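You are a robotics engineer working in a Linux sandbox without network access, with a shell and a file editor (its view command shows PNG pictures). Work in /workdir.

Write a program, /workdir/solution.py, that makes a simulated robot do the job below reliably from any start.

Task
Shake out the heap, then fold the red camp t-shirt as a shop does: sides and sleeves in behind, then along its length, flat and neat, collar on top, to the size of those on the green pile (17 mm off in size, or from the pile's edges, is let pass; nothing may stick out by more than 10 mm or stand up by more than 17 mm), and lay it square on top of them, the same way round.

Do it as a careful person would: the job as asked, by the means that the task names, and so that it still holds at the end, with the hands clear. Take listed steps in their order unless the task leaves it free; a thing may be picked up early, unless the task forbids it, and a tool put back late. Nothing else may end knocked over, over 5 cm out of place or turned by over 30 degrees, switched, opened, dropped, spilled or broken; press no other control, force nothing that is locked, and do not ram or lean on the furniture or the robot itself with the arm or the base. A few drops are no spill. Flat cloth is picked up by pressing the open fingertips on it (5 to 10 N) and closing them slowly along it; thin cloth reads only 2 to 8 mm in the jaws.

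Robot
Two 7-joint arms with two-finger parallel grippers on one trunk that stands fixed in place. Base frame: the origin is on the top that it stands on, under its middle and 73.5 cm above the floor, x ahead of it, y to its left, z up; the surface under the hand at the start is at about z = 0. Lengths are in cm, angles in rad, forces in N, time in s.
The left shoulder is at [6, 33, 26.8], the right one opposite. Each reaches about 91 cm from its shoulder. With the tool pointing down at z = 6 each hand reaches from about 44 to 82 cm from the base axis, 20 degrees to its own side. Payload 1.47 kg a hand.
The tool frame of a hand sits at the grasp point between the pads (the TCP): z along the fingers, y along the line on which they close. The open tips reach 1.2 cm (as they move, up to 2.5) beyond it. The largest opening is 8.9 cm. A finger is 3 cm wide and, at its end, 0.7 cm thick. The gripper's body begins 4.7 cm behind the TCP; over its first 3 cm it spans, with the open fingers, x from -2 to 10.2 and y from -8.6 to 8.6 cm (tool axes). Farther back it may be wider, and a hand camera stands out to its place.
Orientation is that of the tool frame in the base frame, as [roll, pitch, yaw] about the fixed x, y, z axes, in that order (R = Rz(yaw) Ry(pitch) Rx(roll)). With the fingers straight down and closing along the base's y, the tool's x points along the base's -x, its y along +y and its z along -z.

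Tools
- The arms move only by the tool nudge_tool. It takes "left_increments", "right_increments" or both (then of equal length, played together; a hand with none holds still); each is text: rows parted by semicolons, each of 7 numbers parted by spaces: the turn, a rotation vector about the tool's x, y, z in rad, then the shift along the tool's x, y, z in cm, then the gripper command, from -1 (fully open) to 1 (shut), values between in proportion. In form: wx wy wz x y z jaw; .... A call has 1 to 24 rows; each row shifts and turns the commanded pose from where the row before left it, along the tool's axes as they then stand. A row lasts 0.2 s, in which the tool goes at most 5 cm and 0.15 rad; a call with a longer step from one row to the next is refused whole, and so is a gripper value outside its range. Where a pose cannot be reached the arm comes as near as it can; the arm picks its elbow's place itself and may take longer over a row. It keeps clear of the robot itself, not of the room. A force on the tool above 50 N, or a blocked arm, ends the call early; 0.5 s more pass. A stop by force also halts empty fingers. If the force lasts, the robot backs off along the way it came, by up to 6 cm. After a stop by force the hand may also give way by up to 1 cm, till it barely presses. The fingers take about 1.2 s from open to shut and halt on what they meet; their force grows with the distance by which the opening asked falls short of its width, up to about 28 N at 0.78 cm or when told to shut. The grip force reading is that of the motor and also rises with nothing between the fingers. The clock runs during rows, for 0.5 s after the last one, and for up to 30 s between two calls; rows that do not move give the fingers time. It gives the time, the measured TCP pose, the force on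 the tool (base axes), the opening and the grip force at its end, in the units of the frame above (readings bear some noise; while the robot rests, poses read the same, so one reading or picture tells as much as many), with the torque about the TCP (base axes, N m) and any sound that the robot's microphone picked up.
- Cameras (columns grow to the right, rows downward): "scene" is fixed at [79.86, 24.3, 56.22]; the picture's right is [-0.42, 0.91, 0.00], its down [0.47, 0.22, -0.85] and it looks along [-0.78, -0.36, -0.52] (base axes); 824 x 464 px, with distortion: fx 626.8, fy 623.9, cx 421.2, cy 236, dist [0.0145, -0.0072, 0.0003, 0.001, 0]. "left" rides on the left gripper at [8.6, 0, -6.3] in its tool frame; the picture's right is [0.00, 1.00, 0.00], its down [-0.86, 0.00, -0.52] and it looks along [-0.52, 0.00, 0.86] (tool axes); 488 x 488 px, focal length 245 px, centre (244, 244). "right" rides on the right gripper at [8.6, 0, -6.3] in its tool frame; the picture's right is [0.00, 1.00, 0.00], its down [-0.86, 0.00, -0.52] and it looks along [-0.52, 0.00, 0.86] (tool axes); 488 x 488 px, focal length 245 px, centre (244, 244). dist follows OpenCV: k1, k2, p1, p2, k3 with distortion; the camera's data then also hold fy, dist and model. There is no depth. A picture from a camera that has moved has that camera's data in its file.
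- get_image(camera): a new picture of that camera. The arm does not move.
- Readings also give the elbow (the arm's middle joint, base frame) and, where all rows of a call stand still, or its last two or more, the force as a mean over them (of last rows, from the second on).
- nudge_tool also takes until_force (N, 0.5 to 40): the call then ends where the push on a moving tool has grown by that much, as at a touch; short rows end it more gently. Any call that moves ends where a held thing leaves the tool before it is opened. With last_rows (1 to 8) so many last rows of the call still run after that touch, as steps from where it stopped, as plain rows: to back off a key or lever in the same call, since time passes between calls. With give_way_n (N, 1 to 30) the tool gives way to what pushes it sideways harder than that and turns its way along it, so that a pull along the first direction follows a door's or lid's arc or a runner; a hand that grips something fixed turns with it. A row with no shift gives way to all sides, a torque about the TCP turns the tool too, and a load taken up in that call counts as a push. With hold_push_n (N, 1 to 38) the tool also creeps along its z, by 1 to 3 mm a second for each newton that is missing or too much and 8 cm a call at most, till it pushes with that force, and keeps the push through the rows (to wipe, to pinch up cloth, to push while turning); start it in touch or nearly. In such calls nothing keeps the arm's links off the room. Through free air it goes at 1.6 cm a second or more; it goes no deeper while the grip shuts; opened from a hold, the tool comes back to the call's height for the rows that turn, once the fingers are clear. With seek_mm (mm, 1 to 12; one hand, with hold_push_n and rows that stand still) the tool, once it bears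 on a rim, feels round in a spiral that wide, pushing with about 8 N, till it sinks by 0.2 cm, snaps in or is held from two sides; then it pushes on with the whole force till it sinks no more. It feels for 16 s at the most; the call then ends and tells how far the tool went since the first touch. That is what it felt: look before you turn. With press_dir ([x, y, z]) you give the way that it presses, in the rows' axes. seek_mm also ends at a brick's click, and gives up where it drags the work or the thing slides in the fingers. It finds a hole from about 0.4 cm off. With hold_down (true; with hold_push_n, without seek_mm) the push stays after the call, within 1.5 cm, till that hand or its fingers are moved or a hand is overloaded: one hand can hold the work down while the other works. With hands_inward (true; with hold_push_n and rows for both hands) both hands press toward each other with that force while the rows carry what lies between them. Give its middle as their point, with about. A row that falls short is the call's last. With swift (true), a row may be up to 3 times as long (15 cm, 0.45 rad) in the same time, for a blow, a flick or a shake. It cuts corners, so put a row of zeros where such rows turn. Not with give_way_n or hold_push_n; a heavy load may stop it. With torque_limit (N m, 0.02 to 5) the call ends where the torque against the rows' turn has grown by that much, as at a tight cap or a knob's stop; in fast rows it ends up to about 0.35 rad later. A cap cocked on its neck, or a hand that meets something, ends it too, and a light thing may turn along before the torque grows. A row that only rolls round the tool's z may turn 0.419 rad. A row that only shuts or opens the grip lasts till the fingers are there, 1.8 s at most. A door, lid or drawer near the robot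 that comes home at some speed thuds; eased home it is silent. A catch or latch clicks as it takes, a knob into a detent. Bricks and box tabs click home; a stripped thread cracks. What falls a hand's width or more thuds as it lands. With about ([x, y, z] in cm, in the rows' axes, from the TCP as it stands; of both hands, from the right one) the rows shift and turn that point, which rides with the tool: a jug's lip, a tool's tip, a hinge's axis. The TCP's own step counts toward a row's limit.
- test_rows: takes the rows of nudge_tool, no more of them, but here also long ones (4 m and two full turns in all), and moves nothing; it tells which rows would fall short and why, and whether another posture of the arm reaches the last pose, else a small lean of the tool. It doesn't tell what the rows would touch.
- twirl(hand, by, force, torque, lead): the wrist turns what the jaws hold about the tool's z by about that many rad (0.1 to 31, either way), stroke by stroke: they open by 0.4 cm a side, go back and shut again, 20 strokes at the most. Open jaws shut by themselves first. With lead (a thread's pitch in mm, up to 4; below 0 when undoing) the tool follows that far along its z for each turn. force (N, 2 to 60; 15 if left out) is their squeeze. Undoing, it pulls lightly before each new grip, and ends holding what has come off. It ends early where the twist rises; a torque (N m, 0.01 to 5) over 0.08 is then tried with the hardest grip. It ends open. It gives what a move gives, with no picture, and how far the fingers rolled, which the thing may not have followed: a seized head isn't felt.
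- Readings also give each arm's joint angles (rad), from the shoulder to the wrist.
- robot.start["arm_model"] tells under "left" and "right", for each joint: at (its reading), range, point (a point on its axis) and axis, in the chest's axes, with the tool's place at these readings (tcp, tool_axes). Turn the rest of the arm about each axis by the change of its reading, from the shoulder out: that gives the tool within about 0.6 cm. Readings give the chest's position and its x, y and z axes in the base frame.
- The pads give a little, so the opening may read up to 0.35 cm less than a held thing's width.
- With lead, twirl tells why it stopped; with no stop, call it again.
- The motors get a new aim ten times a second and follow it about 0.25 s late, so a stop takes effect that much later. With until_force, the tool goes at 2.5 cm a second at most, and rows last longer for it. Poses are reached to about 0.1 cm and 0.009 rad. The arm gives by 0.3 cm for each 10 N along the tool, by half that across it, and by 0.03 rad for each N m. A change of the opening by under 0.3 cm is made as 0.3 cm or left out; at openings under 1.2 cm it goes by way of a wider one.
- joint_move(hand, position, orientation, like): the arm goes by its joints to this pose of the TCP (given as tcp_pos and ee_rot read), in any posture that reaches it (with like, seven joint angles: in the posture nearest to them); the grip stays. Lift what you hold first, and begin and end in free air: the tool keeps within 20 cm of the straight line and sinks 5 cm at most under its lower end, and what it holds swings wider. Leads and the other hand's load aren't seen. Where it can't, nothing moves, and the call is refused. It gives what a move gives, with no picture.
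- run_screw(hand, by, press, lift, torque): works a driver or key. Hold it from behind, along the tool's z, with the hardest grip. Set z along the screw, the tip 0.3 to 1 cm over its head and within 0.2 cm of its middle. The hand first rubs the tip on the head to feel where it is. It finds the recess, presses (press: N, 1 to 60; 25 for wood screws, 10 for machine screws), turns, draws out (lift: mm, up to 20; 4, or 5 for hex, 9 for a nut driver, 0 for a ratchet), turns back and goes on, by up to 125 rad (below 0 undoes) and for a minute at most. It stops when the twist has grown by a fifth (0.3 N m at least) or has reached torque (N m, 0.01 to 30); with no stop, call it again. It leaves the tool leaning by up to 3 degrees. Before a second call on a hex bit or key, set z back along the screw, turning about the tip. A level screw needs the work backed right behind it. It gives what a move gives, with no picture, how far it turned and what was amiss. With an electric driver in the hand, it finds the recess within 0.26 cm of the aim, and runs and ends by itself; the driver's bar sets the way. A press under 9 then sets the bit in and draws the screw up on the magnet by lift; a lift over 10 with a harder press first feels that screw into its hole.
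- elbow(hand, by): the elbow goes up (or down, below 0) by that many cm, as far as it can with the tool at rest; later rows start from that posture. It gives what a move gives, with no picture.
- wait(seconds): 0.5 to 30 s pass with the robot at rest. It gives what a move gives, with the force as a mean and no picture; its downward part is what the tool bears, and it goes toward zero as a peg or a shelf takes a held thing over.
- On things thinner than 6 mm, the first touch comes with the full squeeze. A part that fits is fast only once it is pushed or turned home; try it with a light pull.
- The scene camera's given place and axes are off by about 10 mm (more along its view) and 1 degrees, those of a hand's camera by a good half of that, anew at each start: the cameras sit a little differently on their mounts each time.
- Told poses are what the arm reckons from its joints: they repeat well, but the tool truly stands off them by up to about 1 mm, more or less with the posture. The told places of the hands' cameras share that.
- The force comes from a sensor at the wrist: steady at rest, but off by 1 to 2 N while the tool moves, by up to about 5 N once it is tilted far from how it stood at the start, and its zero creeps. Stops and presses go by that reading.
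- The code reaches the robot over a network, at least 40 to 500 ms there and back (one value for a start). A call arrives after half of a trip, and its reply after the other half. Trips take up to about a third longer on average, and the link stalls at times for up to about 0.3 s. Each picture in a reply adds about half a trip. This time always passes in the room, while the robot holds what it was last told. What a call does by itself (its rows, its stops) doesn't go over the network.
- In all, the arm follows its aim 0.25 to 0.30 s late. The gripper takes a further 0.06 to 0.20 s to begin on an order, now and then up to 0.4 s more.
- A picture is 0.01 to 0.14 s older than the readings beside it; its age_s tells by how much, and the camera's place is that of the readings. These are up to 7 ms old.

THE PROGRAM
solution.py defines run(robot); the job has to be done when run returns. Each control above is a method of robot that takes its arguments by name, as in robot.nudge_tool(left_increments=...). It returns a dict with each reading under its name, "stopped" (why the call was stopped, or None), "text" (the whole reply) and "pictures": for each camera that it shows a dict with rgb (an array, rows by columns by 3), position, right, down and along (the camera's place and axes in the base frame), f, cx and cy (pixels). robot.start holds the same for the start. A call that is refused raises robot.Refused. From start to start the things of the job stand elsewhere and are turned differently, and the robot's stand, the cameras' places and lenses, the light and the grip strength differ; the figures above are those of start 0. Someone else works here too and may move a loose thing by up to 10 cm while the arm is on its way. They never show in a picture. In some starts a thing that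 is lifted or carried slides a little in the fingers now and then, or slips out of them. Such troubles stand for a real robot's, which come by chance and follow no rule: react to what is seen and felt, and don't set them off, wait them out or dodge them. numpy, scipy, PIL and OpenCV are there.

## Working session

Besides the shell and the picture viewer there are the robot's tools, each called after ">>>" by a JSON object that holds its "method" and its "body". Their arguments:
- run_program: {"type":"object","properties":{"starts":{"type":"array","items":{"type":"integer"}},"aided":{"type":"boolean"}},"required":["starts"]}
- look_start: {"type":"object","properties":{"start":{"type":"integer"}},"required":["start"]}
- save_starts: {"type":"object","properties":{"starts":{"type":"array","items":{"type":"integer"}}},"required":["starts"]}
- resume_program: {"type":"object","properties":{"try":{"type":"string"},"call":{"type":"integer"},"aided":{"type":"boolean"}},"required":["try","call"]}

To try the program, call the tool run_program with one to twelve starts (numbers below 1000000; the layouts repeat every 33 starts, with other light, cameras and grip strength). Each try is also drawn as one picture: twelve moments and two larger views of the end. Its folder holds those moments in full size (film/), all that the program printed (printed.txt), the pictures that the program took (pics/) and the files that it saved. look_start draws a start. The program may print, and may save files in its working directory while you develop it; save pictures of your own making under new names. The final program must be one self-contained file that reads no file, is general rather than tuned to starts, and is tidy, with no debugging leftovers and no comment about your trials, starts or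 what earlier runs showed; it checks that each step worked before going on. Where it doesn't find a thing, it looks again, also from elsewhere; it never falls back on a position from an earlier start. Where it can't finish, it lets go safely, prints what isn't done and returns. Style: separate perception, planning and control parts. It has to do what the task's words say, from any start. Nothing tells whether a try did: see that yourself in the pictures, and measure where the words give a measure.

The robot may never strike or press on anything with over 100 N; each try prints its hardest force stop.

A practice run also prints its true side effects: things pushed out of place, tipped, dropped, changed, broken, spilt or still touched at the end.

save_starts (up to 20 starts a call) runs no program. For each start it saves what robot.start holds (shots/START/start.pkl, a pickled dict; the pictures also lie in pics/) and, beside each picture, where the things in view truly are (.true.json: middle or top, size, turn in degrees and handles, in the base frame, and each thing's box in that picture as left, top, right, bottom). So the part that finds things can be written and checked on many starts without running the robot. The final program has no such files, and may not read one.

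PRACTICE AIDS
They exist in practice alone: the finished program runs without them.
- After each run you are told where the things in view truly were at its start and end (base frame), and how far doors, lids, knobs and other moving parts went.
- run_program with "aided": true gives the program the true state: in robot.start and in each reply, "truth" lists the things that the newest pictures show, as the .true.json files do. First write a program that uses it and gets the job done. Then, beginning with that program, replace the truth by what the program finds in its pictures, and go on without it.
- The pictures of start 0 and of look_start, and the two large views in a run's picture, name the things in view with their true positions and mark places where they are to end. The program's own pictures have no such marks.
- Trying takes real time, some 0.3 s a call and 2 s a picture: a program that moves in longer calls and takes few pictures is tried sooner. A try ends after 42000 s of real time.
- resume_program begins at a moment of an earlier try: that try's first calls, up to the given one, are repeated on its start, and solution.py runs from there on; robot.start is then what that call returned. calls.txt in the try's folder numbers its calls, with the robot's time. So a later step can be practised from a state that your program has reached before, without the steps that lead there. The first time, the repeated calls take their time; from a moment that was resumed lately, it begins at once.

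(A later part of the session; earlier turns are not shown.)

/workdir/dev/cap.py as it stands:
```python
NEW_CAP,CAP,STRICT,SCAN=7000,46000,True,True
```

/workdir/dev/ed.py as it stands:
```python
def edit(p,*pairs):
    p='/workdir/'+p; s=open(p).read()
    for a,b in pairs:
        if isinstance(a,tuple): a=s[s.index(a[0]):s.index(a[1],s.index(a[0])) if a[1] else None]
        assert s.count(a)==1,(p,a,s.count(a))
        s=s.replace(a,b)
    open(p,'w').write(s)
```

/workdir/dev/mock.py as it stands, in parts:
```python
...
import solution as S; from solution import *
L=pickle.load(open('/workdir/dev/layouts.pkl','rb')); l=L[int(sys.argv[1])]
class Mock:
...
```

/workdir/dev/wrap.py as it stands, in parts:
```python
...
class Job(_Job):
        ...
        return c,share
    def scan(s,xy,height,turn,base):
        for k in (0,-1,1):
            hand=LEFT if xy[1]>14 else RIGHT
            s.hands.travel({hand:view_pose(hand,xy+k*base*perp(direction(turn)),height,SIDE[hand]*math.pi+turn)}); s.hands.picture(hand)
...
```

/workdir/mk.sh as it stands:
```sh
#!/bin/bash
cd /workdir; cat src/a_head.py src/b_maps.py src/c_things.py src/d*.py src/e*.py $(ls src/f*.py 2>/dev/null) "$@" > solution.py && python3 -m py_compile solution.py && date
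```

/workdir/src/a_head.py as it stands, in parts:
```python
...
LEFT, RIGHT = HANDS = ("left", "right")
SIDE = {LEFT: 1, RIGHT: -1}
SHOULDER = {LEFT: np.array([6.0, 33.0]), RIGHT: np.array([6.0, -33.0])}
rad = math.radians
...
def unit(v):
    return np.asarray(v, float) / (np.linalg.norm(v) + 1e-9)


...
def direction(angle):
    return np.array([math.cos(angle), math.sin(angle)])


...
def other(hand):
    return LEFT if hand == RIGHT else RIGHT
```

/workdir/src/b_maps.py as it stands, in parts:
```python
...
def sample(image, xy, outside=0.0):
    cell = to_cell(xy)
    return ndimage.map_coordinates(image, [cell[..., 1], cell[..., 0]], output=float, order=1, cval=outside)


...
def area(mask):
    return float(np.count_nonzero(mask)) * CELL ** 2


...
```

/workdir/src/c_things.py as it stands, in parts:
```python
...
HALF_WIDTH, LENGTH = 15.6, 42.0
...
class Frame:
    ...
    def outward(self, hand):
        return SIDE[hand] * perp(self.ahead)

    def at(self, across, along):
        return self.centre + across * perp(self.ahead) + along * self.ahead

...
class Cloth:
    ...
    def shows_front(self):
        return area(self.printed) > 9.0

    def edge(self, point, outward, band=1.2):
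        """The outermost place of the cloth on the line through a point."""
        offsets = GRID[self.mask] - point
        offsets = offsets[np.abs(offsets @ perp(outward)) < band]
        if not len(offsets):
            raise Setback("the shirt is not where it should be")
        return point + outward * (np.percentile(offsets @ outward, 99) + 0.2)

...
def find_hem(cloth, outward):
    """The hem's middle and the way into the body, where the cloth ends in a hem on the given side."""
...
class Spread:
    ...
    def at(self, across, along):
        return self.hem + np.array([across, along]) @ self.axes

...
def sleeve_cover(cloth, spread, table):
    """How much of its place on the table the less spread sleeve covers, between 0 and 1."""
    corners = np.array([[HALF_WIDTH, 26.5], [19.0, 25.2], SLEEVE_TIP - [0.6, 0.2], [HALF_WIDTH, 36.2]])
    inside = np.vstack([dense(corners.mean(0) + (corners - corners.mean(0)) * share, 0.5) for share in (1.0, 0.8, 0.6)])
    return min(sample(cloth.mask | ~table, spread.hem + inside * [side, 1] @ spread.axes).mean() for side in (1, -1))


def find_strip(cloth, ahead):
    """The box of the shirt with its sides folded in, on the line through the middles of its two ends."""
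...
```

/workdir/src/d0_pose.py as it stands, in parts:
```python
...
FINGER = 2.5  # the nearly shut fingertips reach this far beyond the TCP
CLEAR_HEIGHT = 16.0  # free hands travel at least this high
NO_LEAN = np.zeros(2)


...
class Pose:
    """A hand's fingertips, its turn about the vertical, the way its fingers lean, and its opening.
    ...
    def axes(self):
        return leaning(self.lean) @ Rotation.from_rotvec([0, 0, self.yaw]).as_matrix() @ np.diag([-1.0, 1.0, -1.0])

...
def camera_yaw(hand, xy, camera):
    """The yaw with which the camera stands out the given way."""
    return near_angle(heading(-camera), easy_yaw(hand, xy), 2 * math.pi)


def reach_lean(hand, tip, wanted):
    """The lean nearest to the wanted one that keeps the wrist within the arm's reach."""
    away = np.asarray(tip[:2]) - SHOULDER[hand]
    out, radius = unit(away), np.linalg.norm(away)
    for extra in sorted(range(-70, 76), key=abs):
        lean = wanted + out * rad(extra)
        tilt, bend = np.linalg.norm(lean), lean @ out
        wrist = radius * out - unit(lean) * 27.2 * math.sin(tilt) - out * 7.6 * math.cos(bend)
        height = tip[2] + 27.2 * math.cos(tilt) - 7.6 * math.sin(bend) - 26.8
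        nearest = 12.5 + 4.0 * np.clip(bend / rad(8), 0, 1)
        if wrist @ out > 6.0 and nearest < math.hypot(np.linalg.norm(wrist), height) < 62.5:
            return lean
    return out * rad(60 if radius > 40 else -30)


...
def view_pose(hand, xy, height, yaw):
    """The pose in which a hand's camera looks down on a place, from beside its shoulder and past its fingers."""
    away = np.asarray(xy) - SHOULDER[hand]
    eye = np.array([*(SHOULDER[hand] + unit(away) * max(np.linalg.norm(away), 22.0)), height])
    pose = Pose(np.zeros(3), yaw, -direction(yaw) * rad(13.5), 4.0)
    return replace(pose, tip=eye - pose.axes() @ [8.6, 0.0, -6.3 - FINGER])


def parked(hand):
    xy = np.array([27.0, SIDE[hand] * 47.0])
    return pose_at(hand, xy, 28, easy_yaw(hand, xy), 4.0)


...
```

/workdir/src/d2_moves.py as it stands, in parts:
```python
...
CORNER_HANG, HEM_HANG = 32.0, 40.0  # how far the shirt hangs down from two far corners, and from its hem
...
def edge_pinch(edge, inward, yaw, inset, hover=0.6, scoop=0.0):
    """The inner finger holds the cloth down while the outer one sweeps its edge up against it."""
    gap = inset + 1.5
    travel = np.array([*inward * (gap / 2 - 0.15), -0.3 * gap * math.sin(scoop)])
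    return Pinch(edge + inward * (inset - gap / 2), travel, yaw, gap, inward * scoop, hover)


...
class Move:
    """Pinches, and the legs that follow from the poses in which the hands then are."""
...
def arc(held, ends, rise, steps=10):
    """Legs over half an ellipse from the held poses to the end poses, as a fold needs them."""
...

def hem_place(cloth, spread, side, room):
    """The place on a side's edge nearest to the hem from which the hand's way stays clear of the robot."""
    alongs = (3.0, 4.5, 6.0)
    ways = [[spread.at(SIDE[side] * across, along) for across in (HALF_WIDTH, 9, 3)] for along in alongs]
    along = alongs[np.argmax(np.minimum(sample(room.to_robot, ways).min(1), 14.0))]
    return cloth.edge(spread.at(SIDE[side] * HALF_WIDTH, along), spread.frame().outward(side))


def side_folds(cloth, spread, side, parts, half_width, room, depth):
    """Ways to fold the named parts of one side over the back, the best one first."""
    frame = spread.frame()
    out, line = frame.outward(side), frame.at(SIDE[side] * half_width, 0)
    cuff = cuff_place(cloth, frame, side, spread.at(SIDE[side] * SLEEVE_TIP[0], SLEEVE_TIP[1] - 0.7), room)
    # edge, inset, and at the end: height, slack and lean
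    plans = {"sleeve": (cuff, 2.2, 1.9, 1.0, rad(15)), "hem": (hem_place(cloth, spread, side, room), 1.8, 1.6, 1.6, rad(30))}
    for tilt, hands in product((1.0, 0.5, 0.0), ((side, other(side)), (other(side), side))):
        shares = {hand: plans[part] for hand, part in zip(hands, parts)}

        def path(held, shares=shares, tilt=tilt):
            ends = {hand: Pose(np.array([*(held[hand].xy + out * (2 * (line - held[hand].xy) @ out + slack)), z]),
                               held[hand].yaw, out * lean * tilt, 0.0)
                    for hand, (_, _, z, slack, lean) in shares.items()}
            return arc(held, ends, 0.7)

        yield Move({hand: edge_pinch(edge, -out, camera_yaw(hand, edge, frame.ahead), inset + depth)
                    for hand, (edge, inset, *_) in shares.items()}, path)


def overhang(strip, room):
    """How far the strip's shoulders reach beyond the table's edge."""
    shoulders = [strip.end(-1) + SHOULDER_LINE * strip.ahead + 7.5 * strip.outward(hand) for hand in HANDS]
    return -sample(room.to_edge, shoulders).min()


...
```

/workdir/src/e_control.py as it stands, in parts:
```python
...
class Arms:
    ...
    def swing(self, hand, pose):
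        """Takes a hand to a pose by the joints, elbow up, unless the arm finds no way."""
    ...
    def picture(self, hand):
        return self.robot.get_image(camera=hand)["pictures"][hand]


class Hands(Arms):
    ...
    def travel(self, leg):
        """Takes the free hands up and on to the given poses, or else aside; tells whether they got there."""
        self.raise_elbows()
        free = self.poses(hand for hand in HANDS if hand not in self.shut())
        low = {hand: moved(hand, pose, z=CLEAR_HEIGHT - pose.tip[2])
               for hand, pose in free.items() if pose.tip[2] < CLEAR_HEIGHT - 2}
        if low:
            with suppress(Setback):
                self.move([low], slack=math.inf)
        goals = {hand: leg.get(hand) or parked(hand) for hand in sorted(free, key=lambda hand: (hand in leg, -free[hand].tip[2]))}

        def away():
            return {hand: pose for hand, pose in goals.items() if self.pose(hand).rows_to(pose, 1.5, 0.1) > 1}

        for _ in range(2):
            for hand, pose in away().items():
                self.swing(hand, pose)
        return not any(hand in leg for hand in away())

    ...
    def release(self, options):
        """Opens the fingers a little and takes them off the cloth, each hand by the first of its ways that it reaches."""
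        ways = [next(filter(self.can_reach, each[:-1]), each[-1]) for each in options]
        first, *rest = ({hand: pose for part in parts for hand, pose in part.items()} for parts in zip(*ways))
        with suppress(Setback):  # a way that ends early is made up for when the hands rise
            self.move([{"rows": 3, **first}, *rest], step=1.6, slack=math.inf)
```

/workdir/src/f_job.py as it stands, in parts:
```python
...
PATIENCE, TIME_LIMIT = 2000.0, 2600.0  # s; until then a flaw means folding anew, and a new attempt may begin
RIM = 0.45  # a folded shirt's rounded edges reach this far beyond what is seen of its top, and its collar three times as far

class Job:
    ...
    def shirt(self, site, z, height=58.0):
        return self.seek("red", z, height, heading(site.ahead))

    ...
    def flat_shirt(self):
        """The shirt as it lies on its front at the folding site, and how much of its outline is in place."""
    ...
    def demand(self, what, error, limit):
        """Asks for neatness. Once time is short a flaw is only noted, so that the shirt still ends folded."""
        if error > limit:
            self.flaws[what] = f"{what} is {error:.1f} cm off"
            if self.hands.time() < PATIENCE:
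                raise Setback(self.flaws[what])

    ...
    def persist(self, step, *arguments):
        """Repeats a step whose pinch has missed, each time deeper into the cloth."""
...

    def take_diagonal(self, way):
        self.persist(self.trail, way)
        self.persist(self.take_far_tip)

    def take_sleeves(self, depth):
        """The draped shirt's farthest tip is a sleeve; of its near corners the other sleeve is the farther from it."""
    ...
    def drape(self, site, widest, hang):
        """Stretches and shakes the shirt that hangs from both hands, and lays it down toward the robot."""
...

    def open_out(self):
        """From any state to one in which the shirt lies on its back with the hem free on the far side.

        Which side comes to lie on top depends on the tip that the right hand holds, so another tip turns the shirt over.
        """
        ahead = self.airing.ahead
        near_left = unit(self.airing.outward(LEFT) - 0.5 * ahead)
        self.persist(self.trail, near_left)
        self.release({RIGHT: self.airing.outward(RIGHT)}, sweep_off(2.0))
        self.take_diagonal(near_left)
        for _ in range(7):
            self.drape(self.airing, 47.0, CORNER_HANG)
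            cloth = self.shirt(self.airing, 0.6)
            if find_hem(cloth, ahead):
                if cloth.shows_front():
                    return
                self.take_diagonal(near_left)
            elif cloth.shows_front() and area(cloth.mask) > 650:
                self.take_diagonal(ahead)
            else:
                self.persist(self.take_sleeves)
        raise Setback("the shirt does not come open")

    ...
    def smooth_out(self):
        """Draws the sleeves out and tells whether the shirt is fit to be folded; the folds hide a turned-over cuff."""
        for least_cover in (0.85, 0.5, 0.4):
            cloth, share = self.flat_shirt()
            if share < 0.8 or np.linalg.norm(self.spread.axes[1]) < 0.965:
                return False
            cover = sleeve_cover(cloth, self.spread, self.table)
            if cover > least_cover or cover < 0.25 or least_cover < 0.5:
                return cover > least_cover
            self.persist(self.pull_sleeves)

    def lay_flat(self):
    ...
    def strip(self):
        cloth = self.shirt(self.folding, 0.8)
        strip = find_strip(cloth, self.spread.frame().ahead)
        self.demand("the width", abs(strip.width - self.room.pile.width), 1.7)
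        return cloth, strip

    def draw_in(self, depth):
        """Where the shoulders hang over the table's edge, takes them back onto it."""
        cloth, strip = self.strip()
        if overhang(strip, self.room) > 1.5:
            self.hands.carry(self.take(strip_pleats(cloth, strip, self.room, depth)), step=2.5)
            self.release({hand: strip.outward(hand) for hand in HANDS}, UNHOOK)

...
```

```bash
cd /workdir; cat dev/ed.py; cat > /tmp/e.py <<'EOF'
import sys; sys.path.insert(0,'/workdir/dev')
from ed import edit
edit('d0_pose',[('''def reach_lean(hand, tip, wanted):
    """The lean nearest to the wanted one that keeps the wrist within the arm's reach."""
    away = np.asarray(tip[:2]) - SHOULDER[hand]
    out, radius = unit(away), np.linalg.norm(away)
    for extra in sorted(range(-70, 76), key=abs):
        lean = wanted + out * rad(extra)
        tilt, bend = np.linalg.norm(lean), lean @ out
        wrist = radius * out - unit(lean) * 27.2 * math.sin(tilt) - out * 7.6 * math.cos(bend)
        height = tip[2] + 27.2 * math.cos(tilt) - 7.6 * math.sin(bend) - 26.8
        nearest = 12.5 + 4.0 * np.clip(bend / rad(8), 0, 1)
        if wrist @ out > 6.0 and nearest < math.hypot(np.linalg.norm(wrist), height) < 62.5:
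            return lean
    return out * rad(60 if radius > 40 else -30)
''','''def wrist_place(hand, tip, lean):
    """Where the wrist stands, seen from the shoulder."""
    away, tilt = np.asarray(tip[:2]) - SHOULDER[hand], np.linalg.norm(lean)
    bend = lean @ unit(away)
    xy = away - unit(lean) * 27.2 * math.sin(tilt) - unit(away) * 7.6 * math.cos(bend)
    return np.array([*xy, tip[2] + 27.2 * math.cos(tilt) - 7.6 * math.sin(bend) - 26.8])


def reach_lean(hand, tip, wanted):
    """The lean nearest to the wanted one that keeps the wrist within the arm's reach."""
    away = np.asarray(tip[:2]) - SHOULDER[hand]
    out = unit(away)
    for extra in sorted(range(-70, 76), key=abs):
        lean = wanted + out * rad(extra)
        wrist, nearest = wrist_place(hand, tip, lean), 12.5 + 4.0 * np.clip(lean @ out / rad(8), 0, 1)
        if wrist[:2] @ out > 6.0 and nearest < np.linalg.norm(wrist) < WRIST_REACH:
            return lean
    return out * rad(60 if np.linalg.norm(away) > 40 else -30)
'''),('''NO_LEAN = np.zeros(2)
''','''WRIST_REACH = 62.5
NO_LEAN = np.zeros(2)
'''),('''    """The pose in which a hand's camera looks down on a place, from beside its shoulder and past its fingers."""
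    away = np.asarray(xy) - SHOULDER[hand]
    eye = np.array([*(SHOULDER[hand] + unit(away) * max(np.linalg.norm(away), 22.0)), height])
    pose = Pose(np.zeros(3), yaw, -direction(yaw) * rad(13.5), 4.0)
    return replace(pose, tip=eye - pose.axes() @ [8.6, 0.0, -6.3 - FINGER])
''','''    """The pose in which a hand's camera looks down past its fingers, as nearly over a place as the arm allows."""
    away = np.asarray(xy) - SHOULDER[hand]
    pose = Pose(np.zeros(3), yaw, -direction(yaw) * rad(13.5), 4.0)
    for radius in np.arange(max(np.linalg.norm(away), 22.0), 21.0, -1.0):
        pose.tip = [*(SHOULDER[hand] + unit(away) * radius), height] - pose.axes() @ [8.6, 0.0, -6.3 - FINGER]
        if np.linalg.norm(wrist_place(hand, pose.tip, pose.lean)) < WRIST_REACH - 2.5:
            break
    return pose
''')])
edit('e_control',[('''        for _ in range(2):
            for hand, pose in away().items():
                self.swing(hand, pose)
''','''        for first in (True, False, False):
            for hand, pose in away().items():
                self.swing(hand, pose)
            if first and len(away()) == 2:  # each arm may stand in the other's way
                self.swing(LEFT, parked(LEFT))
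''')])
edit('d2_moves',[('''def hem_place(cloth, spread, side, room):
    """The place on a side's edge nearest to the hem from which the hand's way stays clear of the robot."""
    alongs = (3.0, 4.5, 6.0)
    ways = [[spread.at(SIDE[side] * across, along) for across in (HALF_WIDTH, 9, 3)] for along in alongs]
    along = alongs[np.argmax(np.minimum(sample(room.to_robot, ways).min(1), 14.0))]
    return cloth.edge(spread.at(SIDE[side] * HALF_WIDTH, along), spread.frame().outward(side))


''',''),('''    """Ways to fold the named parts of one side over the back, the best one first."""
    frame = spread.frame()
''','''    """Ways to fold the named parts of one side over the back, the best one first.

    Where the robot is in the way, the hand at the hem grips farther up and leans its wrist away.
    """
    frame, alone = spread.frame(), len(parts) == 1
'''),('''    # edge, inset, and at the end: height, slack and lean
    plans = {"sleeve": (cuff, 2.2, 1.9, 1.0, rad(15)), "hem": (hem_place(cloth, spread, side, room), 1.8, 1.6, 1.6, rad(30))}
    for tilt, hands in product((1.0, 0.5, 0.0), ((side, other(side)), (other(side), side))):
        shares = {hand: plans[part] for hand, part in zip(hands, parts)}

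        def path(held, shares=shares, tilt=tilt):
            ends = {hand: Pose(np.array([*(held[hand].xy + out * (2 * (line - held[hand].xy) @ out + slack)), z]),
                               held[hand].yaw, out * lean * tilt, 0.0)
                    for hand, (_, _, z, slack, lean) in shares.items()}
            return arc(held, ends, 0.7)

        yield Move({hand: edge_pinch(edge, -out, camera_yaw(hand, edge, frame.ahead), inset + depth)
                    for hand, (edge, inset, *_) in shares.items()}, path)
''','''    for hands, (along, pitch), tilt in product(((side, other(side)), (other(side), side)),
                                               ((3.0, 0), (5.0, 0), (5.0, 14), (8.0, 14)), (1.0, 0.5, 0.0)):
        hem = cloth.edge(spread.at(SIDE[side] * HALF_WIDTH, along), out)
        # edge, inset and lean; then at the end: height, slack and added lean
        plans = {"sleeve": (cuff, 2.2, NO_LEAN, 1.9, 0.4 if alone else 0.8, out * rad(15) * tilt),
                 "hem": (hem, 1.8, -frame.ahead * rad(pitch), 1.6, -1.0 if alone else 1.7 - 0.2 * along, out * rad(30) * tilt)}
        shares = {hand: plans[part] for hand, part in zip(hands, parts)}

        def path(held, shares=shares):
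            ends = {hand: Pose(np.array([*(held[hand].xy + out * (2 * (line - held[hand].xy) @ out + slack)), z]),
                               held[hand].yaw, lean + added, 0.0)
                    for hand, (_, _, lean, z, slack, added) in shares.items()}
            return arc(held, ends, 0.7)

        yield Move({hand: replace(edge_pinch(edge, -out, camera_yaw(hand, edge, frame.ahead), inset + depth), lean=lean)
                    for hand, (edge, inset, lean, *_) in shares.items()}, path)
''')])
edit('f_job',[('''    def take_diagonal(self, way):
        self.persist(self.trail, way)
        self.persist(self.take_far_tip)

''',''),('''        Which side comes to lie on top depends on the tip that the right hand holds, so another tip turns the shirt over.
        """
''','''        Draped from a sleeve and the opposite hem corner, the shirt shows which side is up and where its sleeves are.
        Draped from those it is turned over, with its collar often hiding the print. Other tips bring up the other side.
        """
'''),('''        near_left = unit(self.airing.outward(LEFT) - 0.5 * ahead)
''','''        way = near_left = unit(self.airing.outward(LEFT) - 0.5 * ahead)
'''),('''        self.take_diagonal(near_left)
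        for _ in range(7):
            self.drape(self.airing, 47.0, CORNER_HANG)
            cloth = self.shirt(self.airing, 0.6)
            if find_hem(cloth, ahead):
                if cloth.shows_front():
                    return
                self.take_diagonal(near_left)
            elif cloth.shows_front() and area(cloth.mask) > 650:
                self.take_diagonal(ahead)
            else:
                self.persist(self.take_sleeves)
''','''        for _ in range(6):
            self.persist(self.trail, way)
            self.persist(self.take_far_tip)
            cloth = self.air()
            if find_hem(cloth, ahead):
                if cloth.shows_front():
                    return
                way = near_left
            elif cloth.shows_front() or area(cloth.mask) < OPEN_AREA:
                way = ahead
            else:
                self.persist(self.take_sleeves)
                if find_hem(self.air(), ahead):
                    return
                way = near_left
'''),('''    def open_out(self):
''','''    def air(self):
        self.drape(self.airing, 47.0, CORNER_HANG)
        return self.shirt(self.airing, 0.6)

    def open_out(self):
'''),('''RIM = 0.45''','''OPEN_AREA = 865.0  # the shirt covers at least this when it is draped from two opposite corners
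RIM = 0.45'''),
('''        for least_cover in (0.85, 0.5, 0.4):
            cloth, share = self.flat_shirt()
            if share < 0.8 or np.linalg.norm(self.spread.axes[1]) < 0.965:
                return False
            cover = sleeve_cover(cloth, self.spread, self.table)
            if cover > least_cover or cover < 0.25 or least_cover < 0.5:
                return cover > least_cover
            self.persist(self.pull_sleeves)
''','''        for pulls, enough in enumerate((0.85, 0.5, 0.4)):
            if pulls:
                self.persist(self.pull_sleeves)
            cloth, share = self.flat_shirt()
            cover = sleeve_cover(cloth, self.spread, self.table)
            if share < 0.8 or np.linalg.norm(self.spread.axes[1]) < 0.965 or cover < 0.25:
                break
            if cover > enough:
                return True
        return False
'''),
('''        strip = find_strip(cloth, self.spread.frame().ahead)
        self.demand("the width", abs(strip.width - self.room.pile.width), 1.7)
        return cloth, strip
''','''        return cloth, find_strip(cloth, self.spread.frame().ahead)
'''),
('''        cloth, strip = self.strip()
        if overhang(''','''        cloth, strip = self.strip()
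        self.demand("the width", abs(strip.width - self.room.pile.width), 1.9)
        if overhang('''),
])
EOF
python3 /tmp/e.py; cat dev/mock.py
```

```text
def edit(p,*pairs):
    p='/workdir/'+p; s=open(p).read()
    for a,b in pairs:
        if isinstance(a,tuple): a=s[s.index(a[0]):s.index(a[1],s.index(a[0])) if a[1] else None]
        assert s.count(a)==1,(p,a,s.count(a))
        s=s.replace(a,b)
    open(p,'w').write(s)
import sys,pickle; sys.path.insert(0,'/workdir')
import solution as S; from solution import *
L=pickle.load(open('/workdir/dev/layouts.pkl','rb')); l=L[int(sys.argv[1])]
class Mock:
    class Refused(Exception): pass
    def __init__(s):
        s.start=pickle.load(open('/workdir/shots/8/start.pkl','rb')); s.rep={k:v for k,v in s.start.items()}; s.t=0
    def nudge_tool(s,**k):
        r=dict(s.rep); r['stopped']=None; r['text']=''; r['t']=s.t
        for h in HANDS:
            if h+'_increments' not in k: continue
            R=Rotation.from_euler('xyz',r[h+'_ee_rot']).as_matrix(); p=np.array(r[h+'_tcp_pos'],float); j=list(r[h+'_joint angles']); rows=k[h+'_increments'].split(';'); assert len(rows)<=24
            for row in rows:
                v=np.array(row.split(),float); m=3 if k.get('swift') else 1
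                assert np.linalg.norm(v[3:6])<=5*m and np.linalg.norm(v[:3])<=.15*m,(row,k)
                a=heading(p[:2]-SHOULDER[h]); p=p+R@v[3:6]; R=R@Rotation.from_rotvec(v[:3]).as_matrix(); j[6]+=SIDE[h]*(-v[2]-(heading(p[:2]-SHOULDER[h])-a))
            r[h+'_tcp_pos']=list(p); r[h+'_ee_rot']=Rotation.from_matrix(R).as_euler('xyz'); r[h+'_joint angles']=j; r[h+'_finger_gap']=max(0.3,(1-v[6])/2*8.9)
        s.t+=len(rows)*.2+.7; s.rep=r
        f=sys._getframe(1); n=[]
        while f: n.append(f.f_code.co_name); f=f.f_back
        if '-v' in sys.argv: print(f"{s.t:.0f}",'/'.join(n[1:4][::-1]),len(rows),*[(np.round(r[h+'_tcp_pos']).tolist(),round(r[h+'_joint angles'][6],1)) for h in HANDS])
        return r
    def joint_move(s,hand,position,orientation,like):
        r=dict(s.rep); r['stopped']=None; r['text']=''; s.t+=3; r['t']=s.t
        r[hand+'_tcp_pos']=position; r[hand+'_ee_rot']=orientation; r[hand+'_joint angles']=like; s.rep=r
        if '-v' in sys.argv: print(f"{s.t:.0f} swing",hand,np.round(position),round(like[6],1))
        return r
    def elbow(s,hand,by): return s.rep
    def wait(s,seconds): return s.rep
    def test_rows(s,**k): return {}
    def get_image(s,camera): return {"pictures":{camera:s.start['pictures'][camera]}}
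def poly(F,pts,white=None):
    m=np.zeros(MAP_SHAPE,np.uint8); cv2.fillPoly(m,[to_cell(np.array([F.at(*p) for p in pts])).round().astype(np.int32)],1)
    return Cloth(m>0,distance_map(F.at(*white))<4 if white else m>9,True)
P=Box(l["pile"][0],-l["pile"][1],*l["pile"][2:]); rect=lambda w,a,b:[[w,a],[w,b],[-w,b],[-w,a]]
def survey(s):
    s.table=np.unpackbits(l['table']).reshape(MAP_SHAPE)>0; s.mounts={h:np.zeros(6) for h in HANDS}; s.places={"red":np.array([40,-5.]),"green":P.centre}
    for leg in SURVEY: s.hands.travel(leg)
Job.survey=survey; cnt={}
def fc(view,z,colour,within):
    f=sys._getframe(1); n=[]
    while f:
        n.append(f.f_code.co_name)
        if 'self' in f.f_locals and isinstance(f.f_locals['self'],Job): J=f.f_locals['self']; loc=f.f_locals if f.f_code.co_name=='fold_parts' else locals().get('loc',{})
        f=f.f_back
    if colour=='green' and 'inspect' in n: return None
    if colour=='green': return poly(P,rect(9,-10.8,10.8),(0,4))
    A,F=J.airing,J.folding
    if 'trail' in n or 'take_far_tip' in n: return poly(A,[[18,15],[0,22],[-28,15],[0,8]])
    if 'open_out' in n and 'take_sleeves' not in n:
        cnt['o']=cnt.get('o',0)+1
        if cnt['o']>2: return poly(Frame(A.at(0,31),-A.ahead),OUTLINE,(0,20))
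    if 'take_sleeves' in n or 'open_out' in n: return poly(A,[[24,-1],[-25,-1],[-14,27],[6,19]])
    if 'take_hem' in n: return poly(Frame(A.at(0,31),-A.ahead),OUTLINE)
    if 'inspect' in n or 'check_landing' in n: return poly(P,rect(9.3,-11,11),(0,4))
    if 'packet' in n: return poly(F,rect(9.3,-4,18.3),(0,12))
    if 'strip' in n:
        c=poly(F,rect(9.3,-2,40)); return replace(c,mask=c.mask&J.table)
    if 'smooth_out' in n:
        cnt['p']=cnt.get('p',0)+1
        if cnt['p']<=2: return poly(F,np.clip(OUTLINE,[-21.5,-9],[21.5,99])-[0,2])
    if loc.get('side')==LEFT: return poly(F,np.clip(OUTLINE,[-9.3,-9],[99,99])-[0,2])
    return poly(F,OUTLINE-[0,2])
S.find_cloth=fc; S.ATTEMPTS=2
run(Mock())Traceback (most recent call last):
  File "/tmp/e.py", line 3, in <module>
    edit('d0_pose',[('''def reach_lean(hand, tip, wanted):
    ~~~~^^^^^^^^^^^^^^^^^^^^^^^^^^^^^^^^^^^^^^^^^^^^^^^^^^
        """The lean nearest to the wanted one that keeps the wrist within the arm's reach."""
        ^^^^^^^^^^^^^^^^^^^^^^^^^^^^^^^^^^^^^^^^^^^^^^^^^^^^^^^^^^^^^^^^^^^^^^^^^^^^^^^^^^^^^
    ...<44 lines>...
        return pose
        ^^^^^^^^^^^
    ''')])
    ^^^^^^
  File "/workdir/dev/ed.py", line 2, in edit
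    p='/workdir/'+p; s=open(p).read()
                       ~~~~^^^
FileNotFoundError: [Errno 2] No such file or directory: '/workdir/d0_pose'
```

```bash
cd /workdir; sed -i "s/^from ed import edit/from ed import edit as _e\nedit=lambda p,l: _e('src\/'+p+'.py',*l)/" /tmp/e.py; python3 /tmp/e.py; sed -i "s/if 'open_out' in n and 'take_sleeves' not in n:/if 'air' in n:/; s/if 'take_sleeves' in n or 'open_out' in n: return poly(A,\[\[24,-1\],\[-25,-1\],\[-14,27\],\[6,19\]\])/if 'take_sleeves' in n or 'open_out' in n: return poly(A,[[24,-1],[-25,-1],[-16,29],[8,22]])/" dev/mock.py; ./mk.sh dev/spy.py dev/wrap.py dev/cap.py; cd /tmp/m; for l in 8 31 4 25 14 18 12 30 15; do python3 /workdir/dev/mock.py $l; echo L$l $(grep '##' log.txt | cut -c4- | sed 's/ cm off//' | tr '\n' ';'); done
```

```text
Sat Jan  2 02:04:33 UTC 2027
L8 laid out: 1.00 sleeves 0.84, length 1.004;laid out: 1.00 sleeves 1.00, length 1.004;the first side: 0.2;the width: 1.0;an edge: 0.0;the size: 1.3;an edge: 0.1;the size: 0.9;the place: 0.9;The red shirt lies folded on the green pile.;
L31 laid out: 1.00 sleeves 0.83, length 1.002;laid out: 1.00 sleeves 1.00, length 1.002;the first side: 0.2;the width: 0.4;an edge: 0.1;the size: 1.4;an edge: 0.1;the size: 1.1;the place: 1.0;The red shirt lies folded on the green pile.;
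L4 laid out: 1.00 sleeves 0.83, length 0.999;laid out: 1.00 sleeves 1.00, length 1.002;the first side: 0.2;the width: 0.4;an edge: 0.1;the size: 1.3;an edge: 0.1;the size: 1.1;the place: 1.0;The red shirt lies folded on the green pile.;
L25 laid out: 1.00 sleeves 0.83, length 1.001;laid out: 1.00 sleeves 1.00, length 1.003;the first side: 0.0;the width: 0.2;an edge: 0.0;the size: 1.2;an edge: 0.1;the size: 0.7;the place: 0.8;The red shirt lies folded on the green pile.;
L14 laid out: 1.00 sleeves 0.84, length 1.004;laid out: 1.00 sleeves 1.00, length 1.004;the first side: 0.2;the width: 0.8;an edge: 0.0;the size: 1.3;an edge: 0.1;the size: 1.1;the place: 1.0;The red shirt lies folded on the green pile.;
L18 laid out: 1.00 sleeves 0.86, length 1.001;the first side: 0.2;the width: 0.9;an edge: 0.0;the size: 1.4;an edge: 0.1;the size: 1.1;the place: 1.1;The red shirt lies folded on the green pile.;
L12 laid out: 1.00 sleeves 0.83, length 1.000;laid out: 1.00 sleeves 1.00, length 1.001;the first side: 0.2;the width: 0.3;an edge: 0.1;the size: 1.0;an edge: 0.1;the size: 0.9;the place: 1.0;The red shirt lies folded on the green pile.;
L30 laid out: 1.00 sleeves 0.83, length 1.004;laid out: 1.00 sleeves 1.00, length 1.004;the first side: 0.2;the width: 0.2;an edge: 0.1;the size: 1.2;an edge: 0.1;the size: 1.1;the place: 1.0;The red shirt lies folded on the green pile.;
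L15 laid out: 1.00 sleeves 0.83, length 1.006;laid out: 1.00 sleeves 1.00, length 1.006;the first side: 0.2;the width: 0.4;an edge: 0.1;the size: 1.1;an edge: 0.1;the size: 1.1;the place: 1.0;The red shirt lies folded on the green pile.;
```

```bash
cd /workdir; python3 - <<'EOF'
import sys; sys.path.insert(0,'/workdir/dev')
from ed import edit
edit('dev/wrap.py',('''    def scan(s,''','''    def release(s,ways,steps):
        if _sys._getframe(1).f_code.co_name in("fold_parts","fold_length","stack"): s.peek(list(ways))
        super().release(ways,steps)
    def peek(s,hands):
        for h in hands: s.hands.picture(h)
    def scan(s,'''))
EOF
echo 'NEW_CAP,CAP,STRICT,SCAN=5500,9500,False,True' > dev/cap.py; ./mk.sh dev/spy.py dev/wrap.py dev/cap.py; cp -r src old/src_038; cd /tmp/m; python3 /workdir/dev/mock.py 8;  grep '##\|peek' log.txt | cut -c1-80
```

```text
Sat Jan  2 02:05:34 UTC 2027
## laid out: 1.00 sleeves 0.84, length 1.004
## laid out: 1.00 sleeves 1.00, length 1.004
[138] look left release/peek None
[139] look right release/peek None
## the first side: 0.2 cm off
[153] look left release/peek None
[154] look right release/peek None
## the width: 1.0 cm off
[170] look left release/peek None
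[171] look right release/peek None
## an edge: 0.0 cm off
## the size: 1.3 cm off
[191] look left release/peek None
[192] look right release/peek None
## an edge: 0.1 cm off
## the size: 0.9 cm off
## the place: 0.9 cm off
## The red shirt lies folded on the green pile.
```

```bash
cd /workdir; echo 'NEW_CAP,CAP,STRICT,SCAN=5500,10500,False,True' > dev/cap.py; ./mk.sh dev/spy.py dev/wrap.py dev/cap.py
```

```text
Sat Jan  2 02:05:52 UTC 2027
```

>>> {"method": "run_program", "body": {"starts": [111,117,124,103,130,119,120,129,101,113,114,116], "aided": true}}

```text
start 111: the program ran to its end; ended at 546 s after 327 calls; force stops 0; side effects: none; picture: runs/038_start111/film.png
truly, at the start (base frame, cm): red camp t-shirt middle [30.2, -16.5, 2.9], its own corners (two of the hem, then the upper outer ends) [[25.1, -13.6, 0.1], [31.4, -14.2, 0.1], [38.4, -13.4, 0.2], [23.2, -19.4, 0.1]], the middle of its top edge [36.0, -17.3, 1.7], 21% lying open; folded green t-shirt middle [31.6, 12.1, 4.0], turned 112.0 degrees; folded green t-shirt middle [31.9, 11.8, 1.9], turned 110.0 degrees; shirt board middle [32.0, 11.9, 0.5], turned 111.0 degrees
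truly, at the end (base frame, cm): red camp t-shirt middle [33.7, 14.2, 5.6], its own corners (two of the hem, then the upper outer ends) [[35.8, 13.5, 5.2], [28.6, 16.0, 5.9], [28.9, 15.7, 5.2], [35.7, 7.1, 5.2]], the middle of its top edge [20.0, 9.2, 5.0], 40% lying open; folded green t-shirt middle [31.6, 12.2, 4.0], turned 112.0 degrees

start 117: the program ran to its end; ended at 584 s after 289 calls; force stops 0; side effects: none; picture: runs/038_start117/film.png
truly, at the start (base frame, cm): red camp t-shirt middle [22.6, -14.3, 2.9], its own corners (two of the hem, then the upper outer ends) [[19.0, -9.7, 0.1], [24.6, -12.7, 0.1], [31.4, -14.6, 0.2], [15.0, -14.4, 0.1]], the middle of its top edge [27.7, -17.3, 1.7], 21% lying open; folded green t-shirt middle [29.4, 25.9, 4.0], turned 105.0 degrees
truly, at the end (base frame, cm): red camp t-shirt middle [30.7, 26.7, 6.0], its own corners (two of the hem, then the upper outer ends) [[24.7, 22.3, 6.1], [24.6, 27.1, 6.1], [30.7, 23.7, 5.9], [33.9, 21.9, 6.0]], the middle of its top edge [17.8, 24.4, 5.2], 32% lying open; folded green t-shirt middle [29.4, 26.0, 4.0], turned 105.0 degrees; folded green t-shirt middle [29.6, 25.0, 1.9], turned 102.0 degrees; shirt board middle [29.8, 25.7, 0.5], turned 104.0 degrees

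start 124: the program ran to its end; ended at 719 s after 362 calls; force stops 0; side effects: none; picture: runs/038_start124/film.png
truly, at the start (base frame, cm): red camp t-shirt middle [27.2, -12.3, 2.9], its own corners (two of the hem, then the upper outer ends) [[23.3, -8.0, 0.1], [29.1, -10.6, 0.1], [36.0, -12.0, 0.2], [19.7, -12.9, 0.1]], the middle of its top edge [32.5, -14.9, 1.7], 20% lying open; folded green t-shirt middle [28.3, 20.3, 4.0], turned 77.0 degrees; folded green t-shirt middle [28.5, 20.2, 1.9], turned 74.0 degrees; shirt board middle [28.5, 20.0, 0.5], turned 76.0 degrees
truly, at the end (base frame, cm): red camp t-shirt middle [29.9, 20.4, 6.0], its own corners (two of the hem, then the upper outer ends) [[24.6, 17.4, 5.9], [26.4, 27.9, 5.9], [26.0, 29.8, 5.2], [28.6, 15.4, 5.9]], the middle of its top edge [18.1, 24.1, 5.2], 35% lying open; folded green t-shirt middle [28.3, 20.3, 4.0], turned 77.0 degrees; folded green t-shirt middle [28.5, 20.2, 1.9], turned 74.0 degrees; shirt board middle [28.5, 20.0, 0.5], turned 76.0 degrees

start 103: the program ran to its end; ended at 809 s after 461 calls; force stops 0; side effects: none; picture: runs/038_start103/film.png
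truly, at the start (base frame, cm): red camp t-shirt middle [22.4, -2.4, 2.9], its own corners (two of the hem, then the upper outer ends) [[22.7, 3.5, 0.1], [25.0, -2.5, 0.1], [28.9, -8.3, 0.2], [16.6, 2.5, 0.1]], the middle of its top edge [24.4, -7.9, 1.7], 21% lying open; folded green t-shirt middle [53.6, 28.0, 4.0], turned 67.0 degrees; folded green t-shirt middle [53.6, 27.6, 1.9], turned 64.0 degrees; shirt board middle [53.8, 27.6, 0.5], turned 66.0 degrees
truly, at the end (base frame, cm): red camp t-shirt middle [54.3, 26.8, 6.0], its own corners (two of the hem, then the upper outer ends) [[47.0, 23.9, 6.0], [49.1, 33.4, 5.6], [60.0, 36.0, 2.2], [46.3, 24.9, 5.7]], the middle of its top edge [43.2, 31.7, 5.2], 33% lying open; shirt board middle [53.8, 27.6, 0.5], turned 66.0 degrees

start 130: the program ran to its end; ended at 525 s after 383 calls; force stops 0; side effects: none; picture: runs/038_start130/film.png
truly, at the start (base frame, cm): red camp t-shirt middle [18.6, -10.9, 2.9], its own corners (two of the hem, then the upper outer ends) [[17.2, -5.2, 0.1], [21.2, -10.2, 0.1], [26.6, -14.6, 0.2], [11.7, -7.9, 0.1]], the middle of its top edge [22.2, -15.6, 1.7], 20% lying open; folded green t-shirt middle [57.3, 9.7, 4.0], turned 67.0 degrees; folded green t-shirt middle [57.3, 9.3, 1.9], turned 65.0 degrees; shirt board middle [57.4, 9.3, 0.5], turned 66.0 degrees
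truly, at the end (base frame, cm): red camp t-shirt middle [60.0, 9.7, 6.2], its own corners (two of the hem, then the upper outer ends) [[61.0, 10.6, 5.2], [56.3, 14.2, 5.6], [59.9, 11.0, 5.2], [60.2, 7.7, 5.2]], the middle of its top edge [47.4, 14.7, 5.2], 32% lying open

start 119: the program ran to its end; ended at 700 s after 402 calls; force stops 0; side effects: none; picture: runs/038_start119/film.png
truly, at the start (base frame, cm): red camp t-shirt middle [21.1, -5.6, 2.9], its own corners (two of the hem, then the upper outer ends) [[16.8, -1.6, 0.1], [22.8, -3.6, 0.1], [29.9, -4.3, 0.2], [13.7, -6.9, 0.1]], the middle of its top edge [26.7, -7.6, 1.7], 20% lying open; folded green t-shirt middle [29.0, 30.0, 4.0], turned 95.0 degrees; folded green t-shirt middle [28.9, 29.4, 1.9], turned 92.0 degrees; shirt board middle [29.3, 29.7, 0.5], turned 94.0 degrees
truly, at the end (base frame, cm): red camp t-shirt middle [30.5, 29.8, 6.1], its own corners (two of the hem, then the upper outer ends) [[24.1, 27.3, 5.4], [23.7, 33.9, 6.0], [25.2, 35.4, 6.1], [27.0, 31.0, 5.8]], the middle of its top edge [18.1, 29.5, 5.2], 32% lying open; folded green t-shirt middle [29.0, 30.0, 4.0], turned 95.0 degrees; folded green t-shirt middle [28.9, 29.4, 1.9], turned 92.0 degrees; shirt board middle [29.3, 29.7, 0.5], turned 94.0 degrees

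start 120: the program ran to its end; ended at 489 s after 291 calls; force stops 0; side effects: none; picture: runs/038_start120/film.png
truly, at the start (base frame, cm): red camp t-shirt middle [28.4, 1.3, 2.9], its own corners (two of the hem, then the upper outer ends) [[22.6, 2.0, 0.1], [28.7, 3.9, 0.1], [34.8, 7.4, 0.2], [23.2, -4.1, 0.1]], the middle of its top edge [34.1, 2.9, 1.7], 20% lying open; folded green t-shirt middle [35.2, 28.8, 4.0], turned 93.0 degrees; folded green t-shirt middle [35.3, 28.4, 1.9], turned 90.0 degrees; shirt board middle [35.5, 28.5, 0.5], turned 91.0 degrees
truly, at the end (base frame, cm): red camp t-shirt middle [35.6, 28.9, 6.2], its own corners (two of the hem, then the upper outer ends) [[31.6, 25.8, 5.8], [30.9, 31.7, 5.9], [30.0, 32.0, 5.3], [31.0, 24.3, 5.2]], the middle of its top edge [23.3, 29.7, 5.1], 30% lying open; folded green t-shirt middle [35.3, 28.8, 4.0], turned 93.0 degrees; folded green t-shirt middle [35.3, 28.4, 1.9], turned 90.0 degrees; shirt board middle [35.5, 28.5, 0.5], turned 91.0 degrees

start 129: the program ran to its end; ended at 497 s after 317 calls; force stops 0; side effects: none; picture: runs/038_start129/film.png
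truly, at the start (base frame, cm): red camp t-shirt middle [28.7, -1.7, 2.9], its own corners (two of the hem, then the upper outer ends) [[24.5, 2.5, 0.1], [30.5, 0.2, 0.1], [37.4, -0.7, 0.2], [21.2, -2.7, 0.1]], the middle of its top edge [34.1, -3.9, 1.7], 20% lying open; folded green t-shirt middle [32.7, 28.4, 4.0], turned 72.0 degrees; folded green t-shirt middle [32.9, 27.9, 1.9], turned 69.0 degrees; shirt board middle [32.9, 28.1, 0.5], turned 71.0 degrees
truly, at the end (base frame, cm): red camp t-shirt middle [33.8, 27.3, 6.1], its own corners (two of the hem, then the upper outer ends) [[29.6, 25.6, 6.3], [29.6, 30.9, 6.0], [40.6, 36.4, 4.6], [25.9, 24.1, 5.2]], the middle of its top edge [22.7, 31.5, 5.2], 31% lying open; folded green t-shirt middle [32.7, 28.4, 4.0], turned 72.0 degrees; folded green t-shirt middle [32.9, 27.9, 1.9], turned 69.0 degrees; shirt board middle [32.9, 28.1, 0.5], turned 71.0 degrees

start 101: the program ran to its end; ended at 605 s after 297 calls; force stops 0; side effects: none; picture: runs/038_start101/film.png
truly, at the start (base frame, cm): red camp t-shirt middle [24.4, 7.3, 2.9], its own corners (two of the hem, then the upper outer ends) [[18.7, 8.7, 0.1], [25.0, 9.8, 0.1], [31.5, 12.6, 0.2], [18.6, 2.6, 0.1]], the middle of its top edge [30.3, 8.2, 1.7], 21% lying open; folded green t-shirt middle [34.3, 51.2, 4.0], turned 71.0 degrees; folded green t-shirt middle [34.4, 50.6, 1.9], turned 68.0 degrees; shirt board middle [34.4, 50.8, 0.5], turned 69.0 degrees
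truly, at the end (base frame, cm): red camp t-shirt middle [34.6, 51.5, 6.1], its own corners (two of the hem, then the upper outer ends) [[29.9, 48.4, 6.7], [30.9, 55.4, 5.8], [29.1, 56.7, 5.2], [29.0, 48.5, 5.1]], the middle of its top edge [23.5, 56.4, 4.9], 32% lying open; folded green t-shirt middle [34.3, 51.2, 4.0], turned 71.0 degrees; folded green t-shirt middle [34.5, 50.6, 1.9], turned 68.0 degrees; shirt board middle [34.4, 50.8, 0.5], turned 69.0 degrees

start 113: the program ran to its end; ended at 605 s after 307 calls; force stops 0; side effects: none; picture: runs/038_start113/film.png
truly, at the start (base frame, cm): red camp t-shirt middle [37.1, 2.9, 2.9], its own corners (two of the hem, then the upper outer ends) [[31.3, 3.6, 0.1], [37.4, 5.5, 0.1], [43.5, 9.0, 0.1], [31.9, -2.5, 0.1]], the middle of its top edge [42.8, 4.5, 1.7], 21% lying open; folded green t-shirt middle [24.9, 25.0, 4.0], turned 148.0 degrees; folded green t-shirt middle [25.6, 24.4, 1.9], turned 145.0 degrees; shirt board middle [25.3, 25.1, 0.5], turned 147.0 degrees
truly, at the end (base frame, cm): red camp t-shirt middle [25.2, 26.0, 6.1], its own corners (two of the hem, then the upper outer ends) [[24.6, 20.7, 5.8], [19.5, 25.0, 6.0], [16.6, 23.9, 5.2], [25.8, 18.6, 5.9]], the middle of its top edge [19.2, 15.9, 5.2], 31% lying open; folded green t-shirt middle [24.9, 25.0, 4.0], turned 148.0 degrees; folded green t-shirt middle [25.6, 24.4, 1.9], turned 145.0 degrees; shirt board middle [25.3, 25.1, 0.5], turned 147.0 degrees

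start 114: the program ran to its end; ended at 923 s after 491 calls; force stops 0; side effects: none; picture: runs/038_start114/film.png
truly, at the start (base frame, cm): red camp t-shirt middle [46.1, -11.7, 2.9], its own corners (two of the hem, then the upper outer ends) [[40.6, -13.5, 0.1], [45.3, -9.3, 0.1], [49.4, -3.5, 0.2], [43.6, -18.8, 0.1]], the middle of its top edge [50.6, -7.9, 1.7], 20% lying open; folded green t-shirt middle [29.1, 14.4, 4.0], turned 128.0 degrees; folded green t-shirt middle [29.0, 14.7, 1.9], turned 125.0 degrees; shirt board middle [29.5, 14.3, 0.5], turned 127.0 degrees
truly, at the end (base frame, cm): red camp t-shirt middle [31.3, 14.9, 6.1], its own corners (two of the hem, then the upper outer ends) [[27.4, 11.2, 6.2], [21.4, 17.5, 6.4], [26.0, 17.6, 5.6], [32.5, 11.0, 6.1]], the middle of its top edge [21.3, 8.9, 5.2], 32% lying open; folded green t-shirt middle [29.1, 14.5, 4.0], turned 128.0 degrees; folded green t-shirt middle [29.0, 14.7, 1.9], turned 125.0 degrees; shirt board middle [29.5, 14.4, 0.5], turned 127.0 degrees

start 116: the program ran to its end; ended at 514 s after 282 calls; force stops 0; side effects: none; picture: runs/038_start116/film.png
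truly, at the start (base frame, cm): red camp t-shirt middle [48.1, 1.9, 2.9], its own corners (two of the hem, then the upper outer ends) [[42.6, 4.0, 0.1], [48.9, 4.4, 0.1], [55.7, 6.4, 0.2], [41.7, -2.1, 0.1]], the middle of its top edge [54.0, 2.2, 1.7], 21% lying open; folded green t-shirt middle [49.0, 28.2, 4.0], turned 92.0 degrees; folded green t-shirt middle [49.2, 27.9, 1.9], turned 89.0 degrees; shirt board middle [49.3, 27.9, 0.5], turned 90.0 degrees
truly, at the end (base frame, cm): red camp t-shirt middle [50.2, 28.1, 6.0], its own corners (two of the hem, then the upper outer ends) [[46.0, 25.6, 5.8], [45.3, 35.0, 6.0], [46.0, 29.0, 5.8], [45.9, 24.9, 6.0]], the middle of its top edge [37.0, 27.4, 4.4], 34% lying open; folded green t-shirt middle [49.2, 27.9, 1.9], turned 89.0 degrees; shirt board middle [49.3, 27.9, 0.5], turned 90.0 degrees
```

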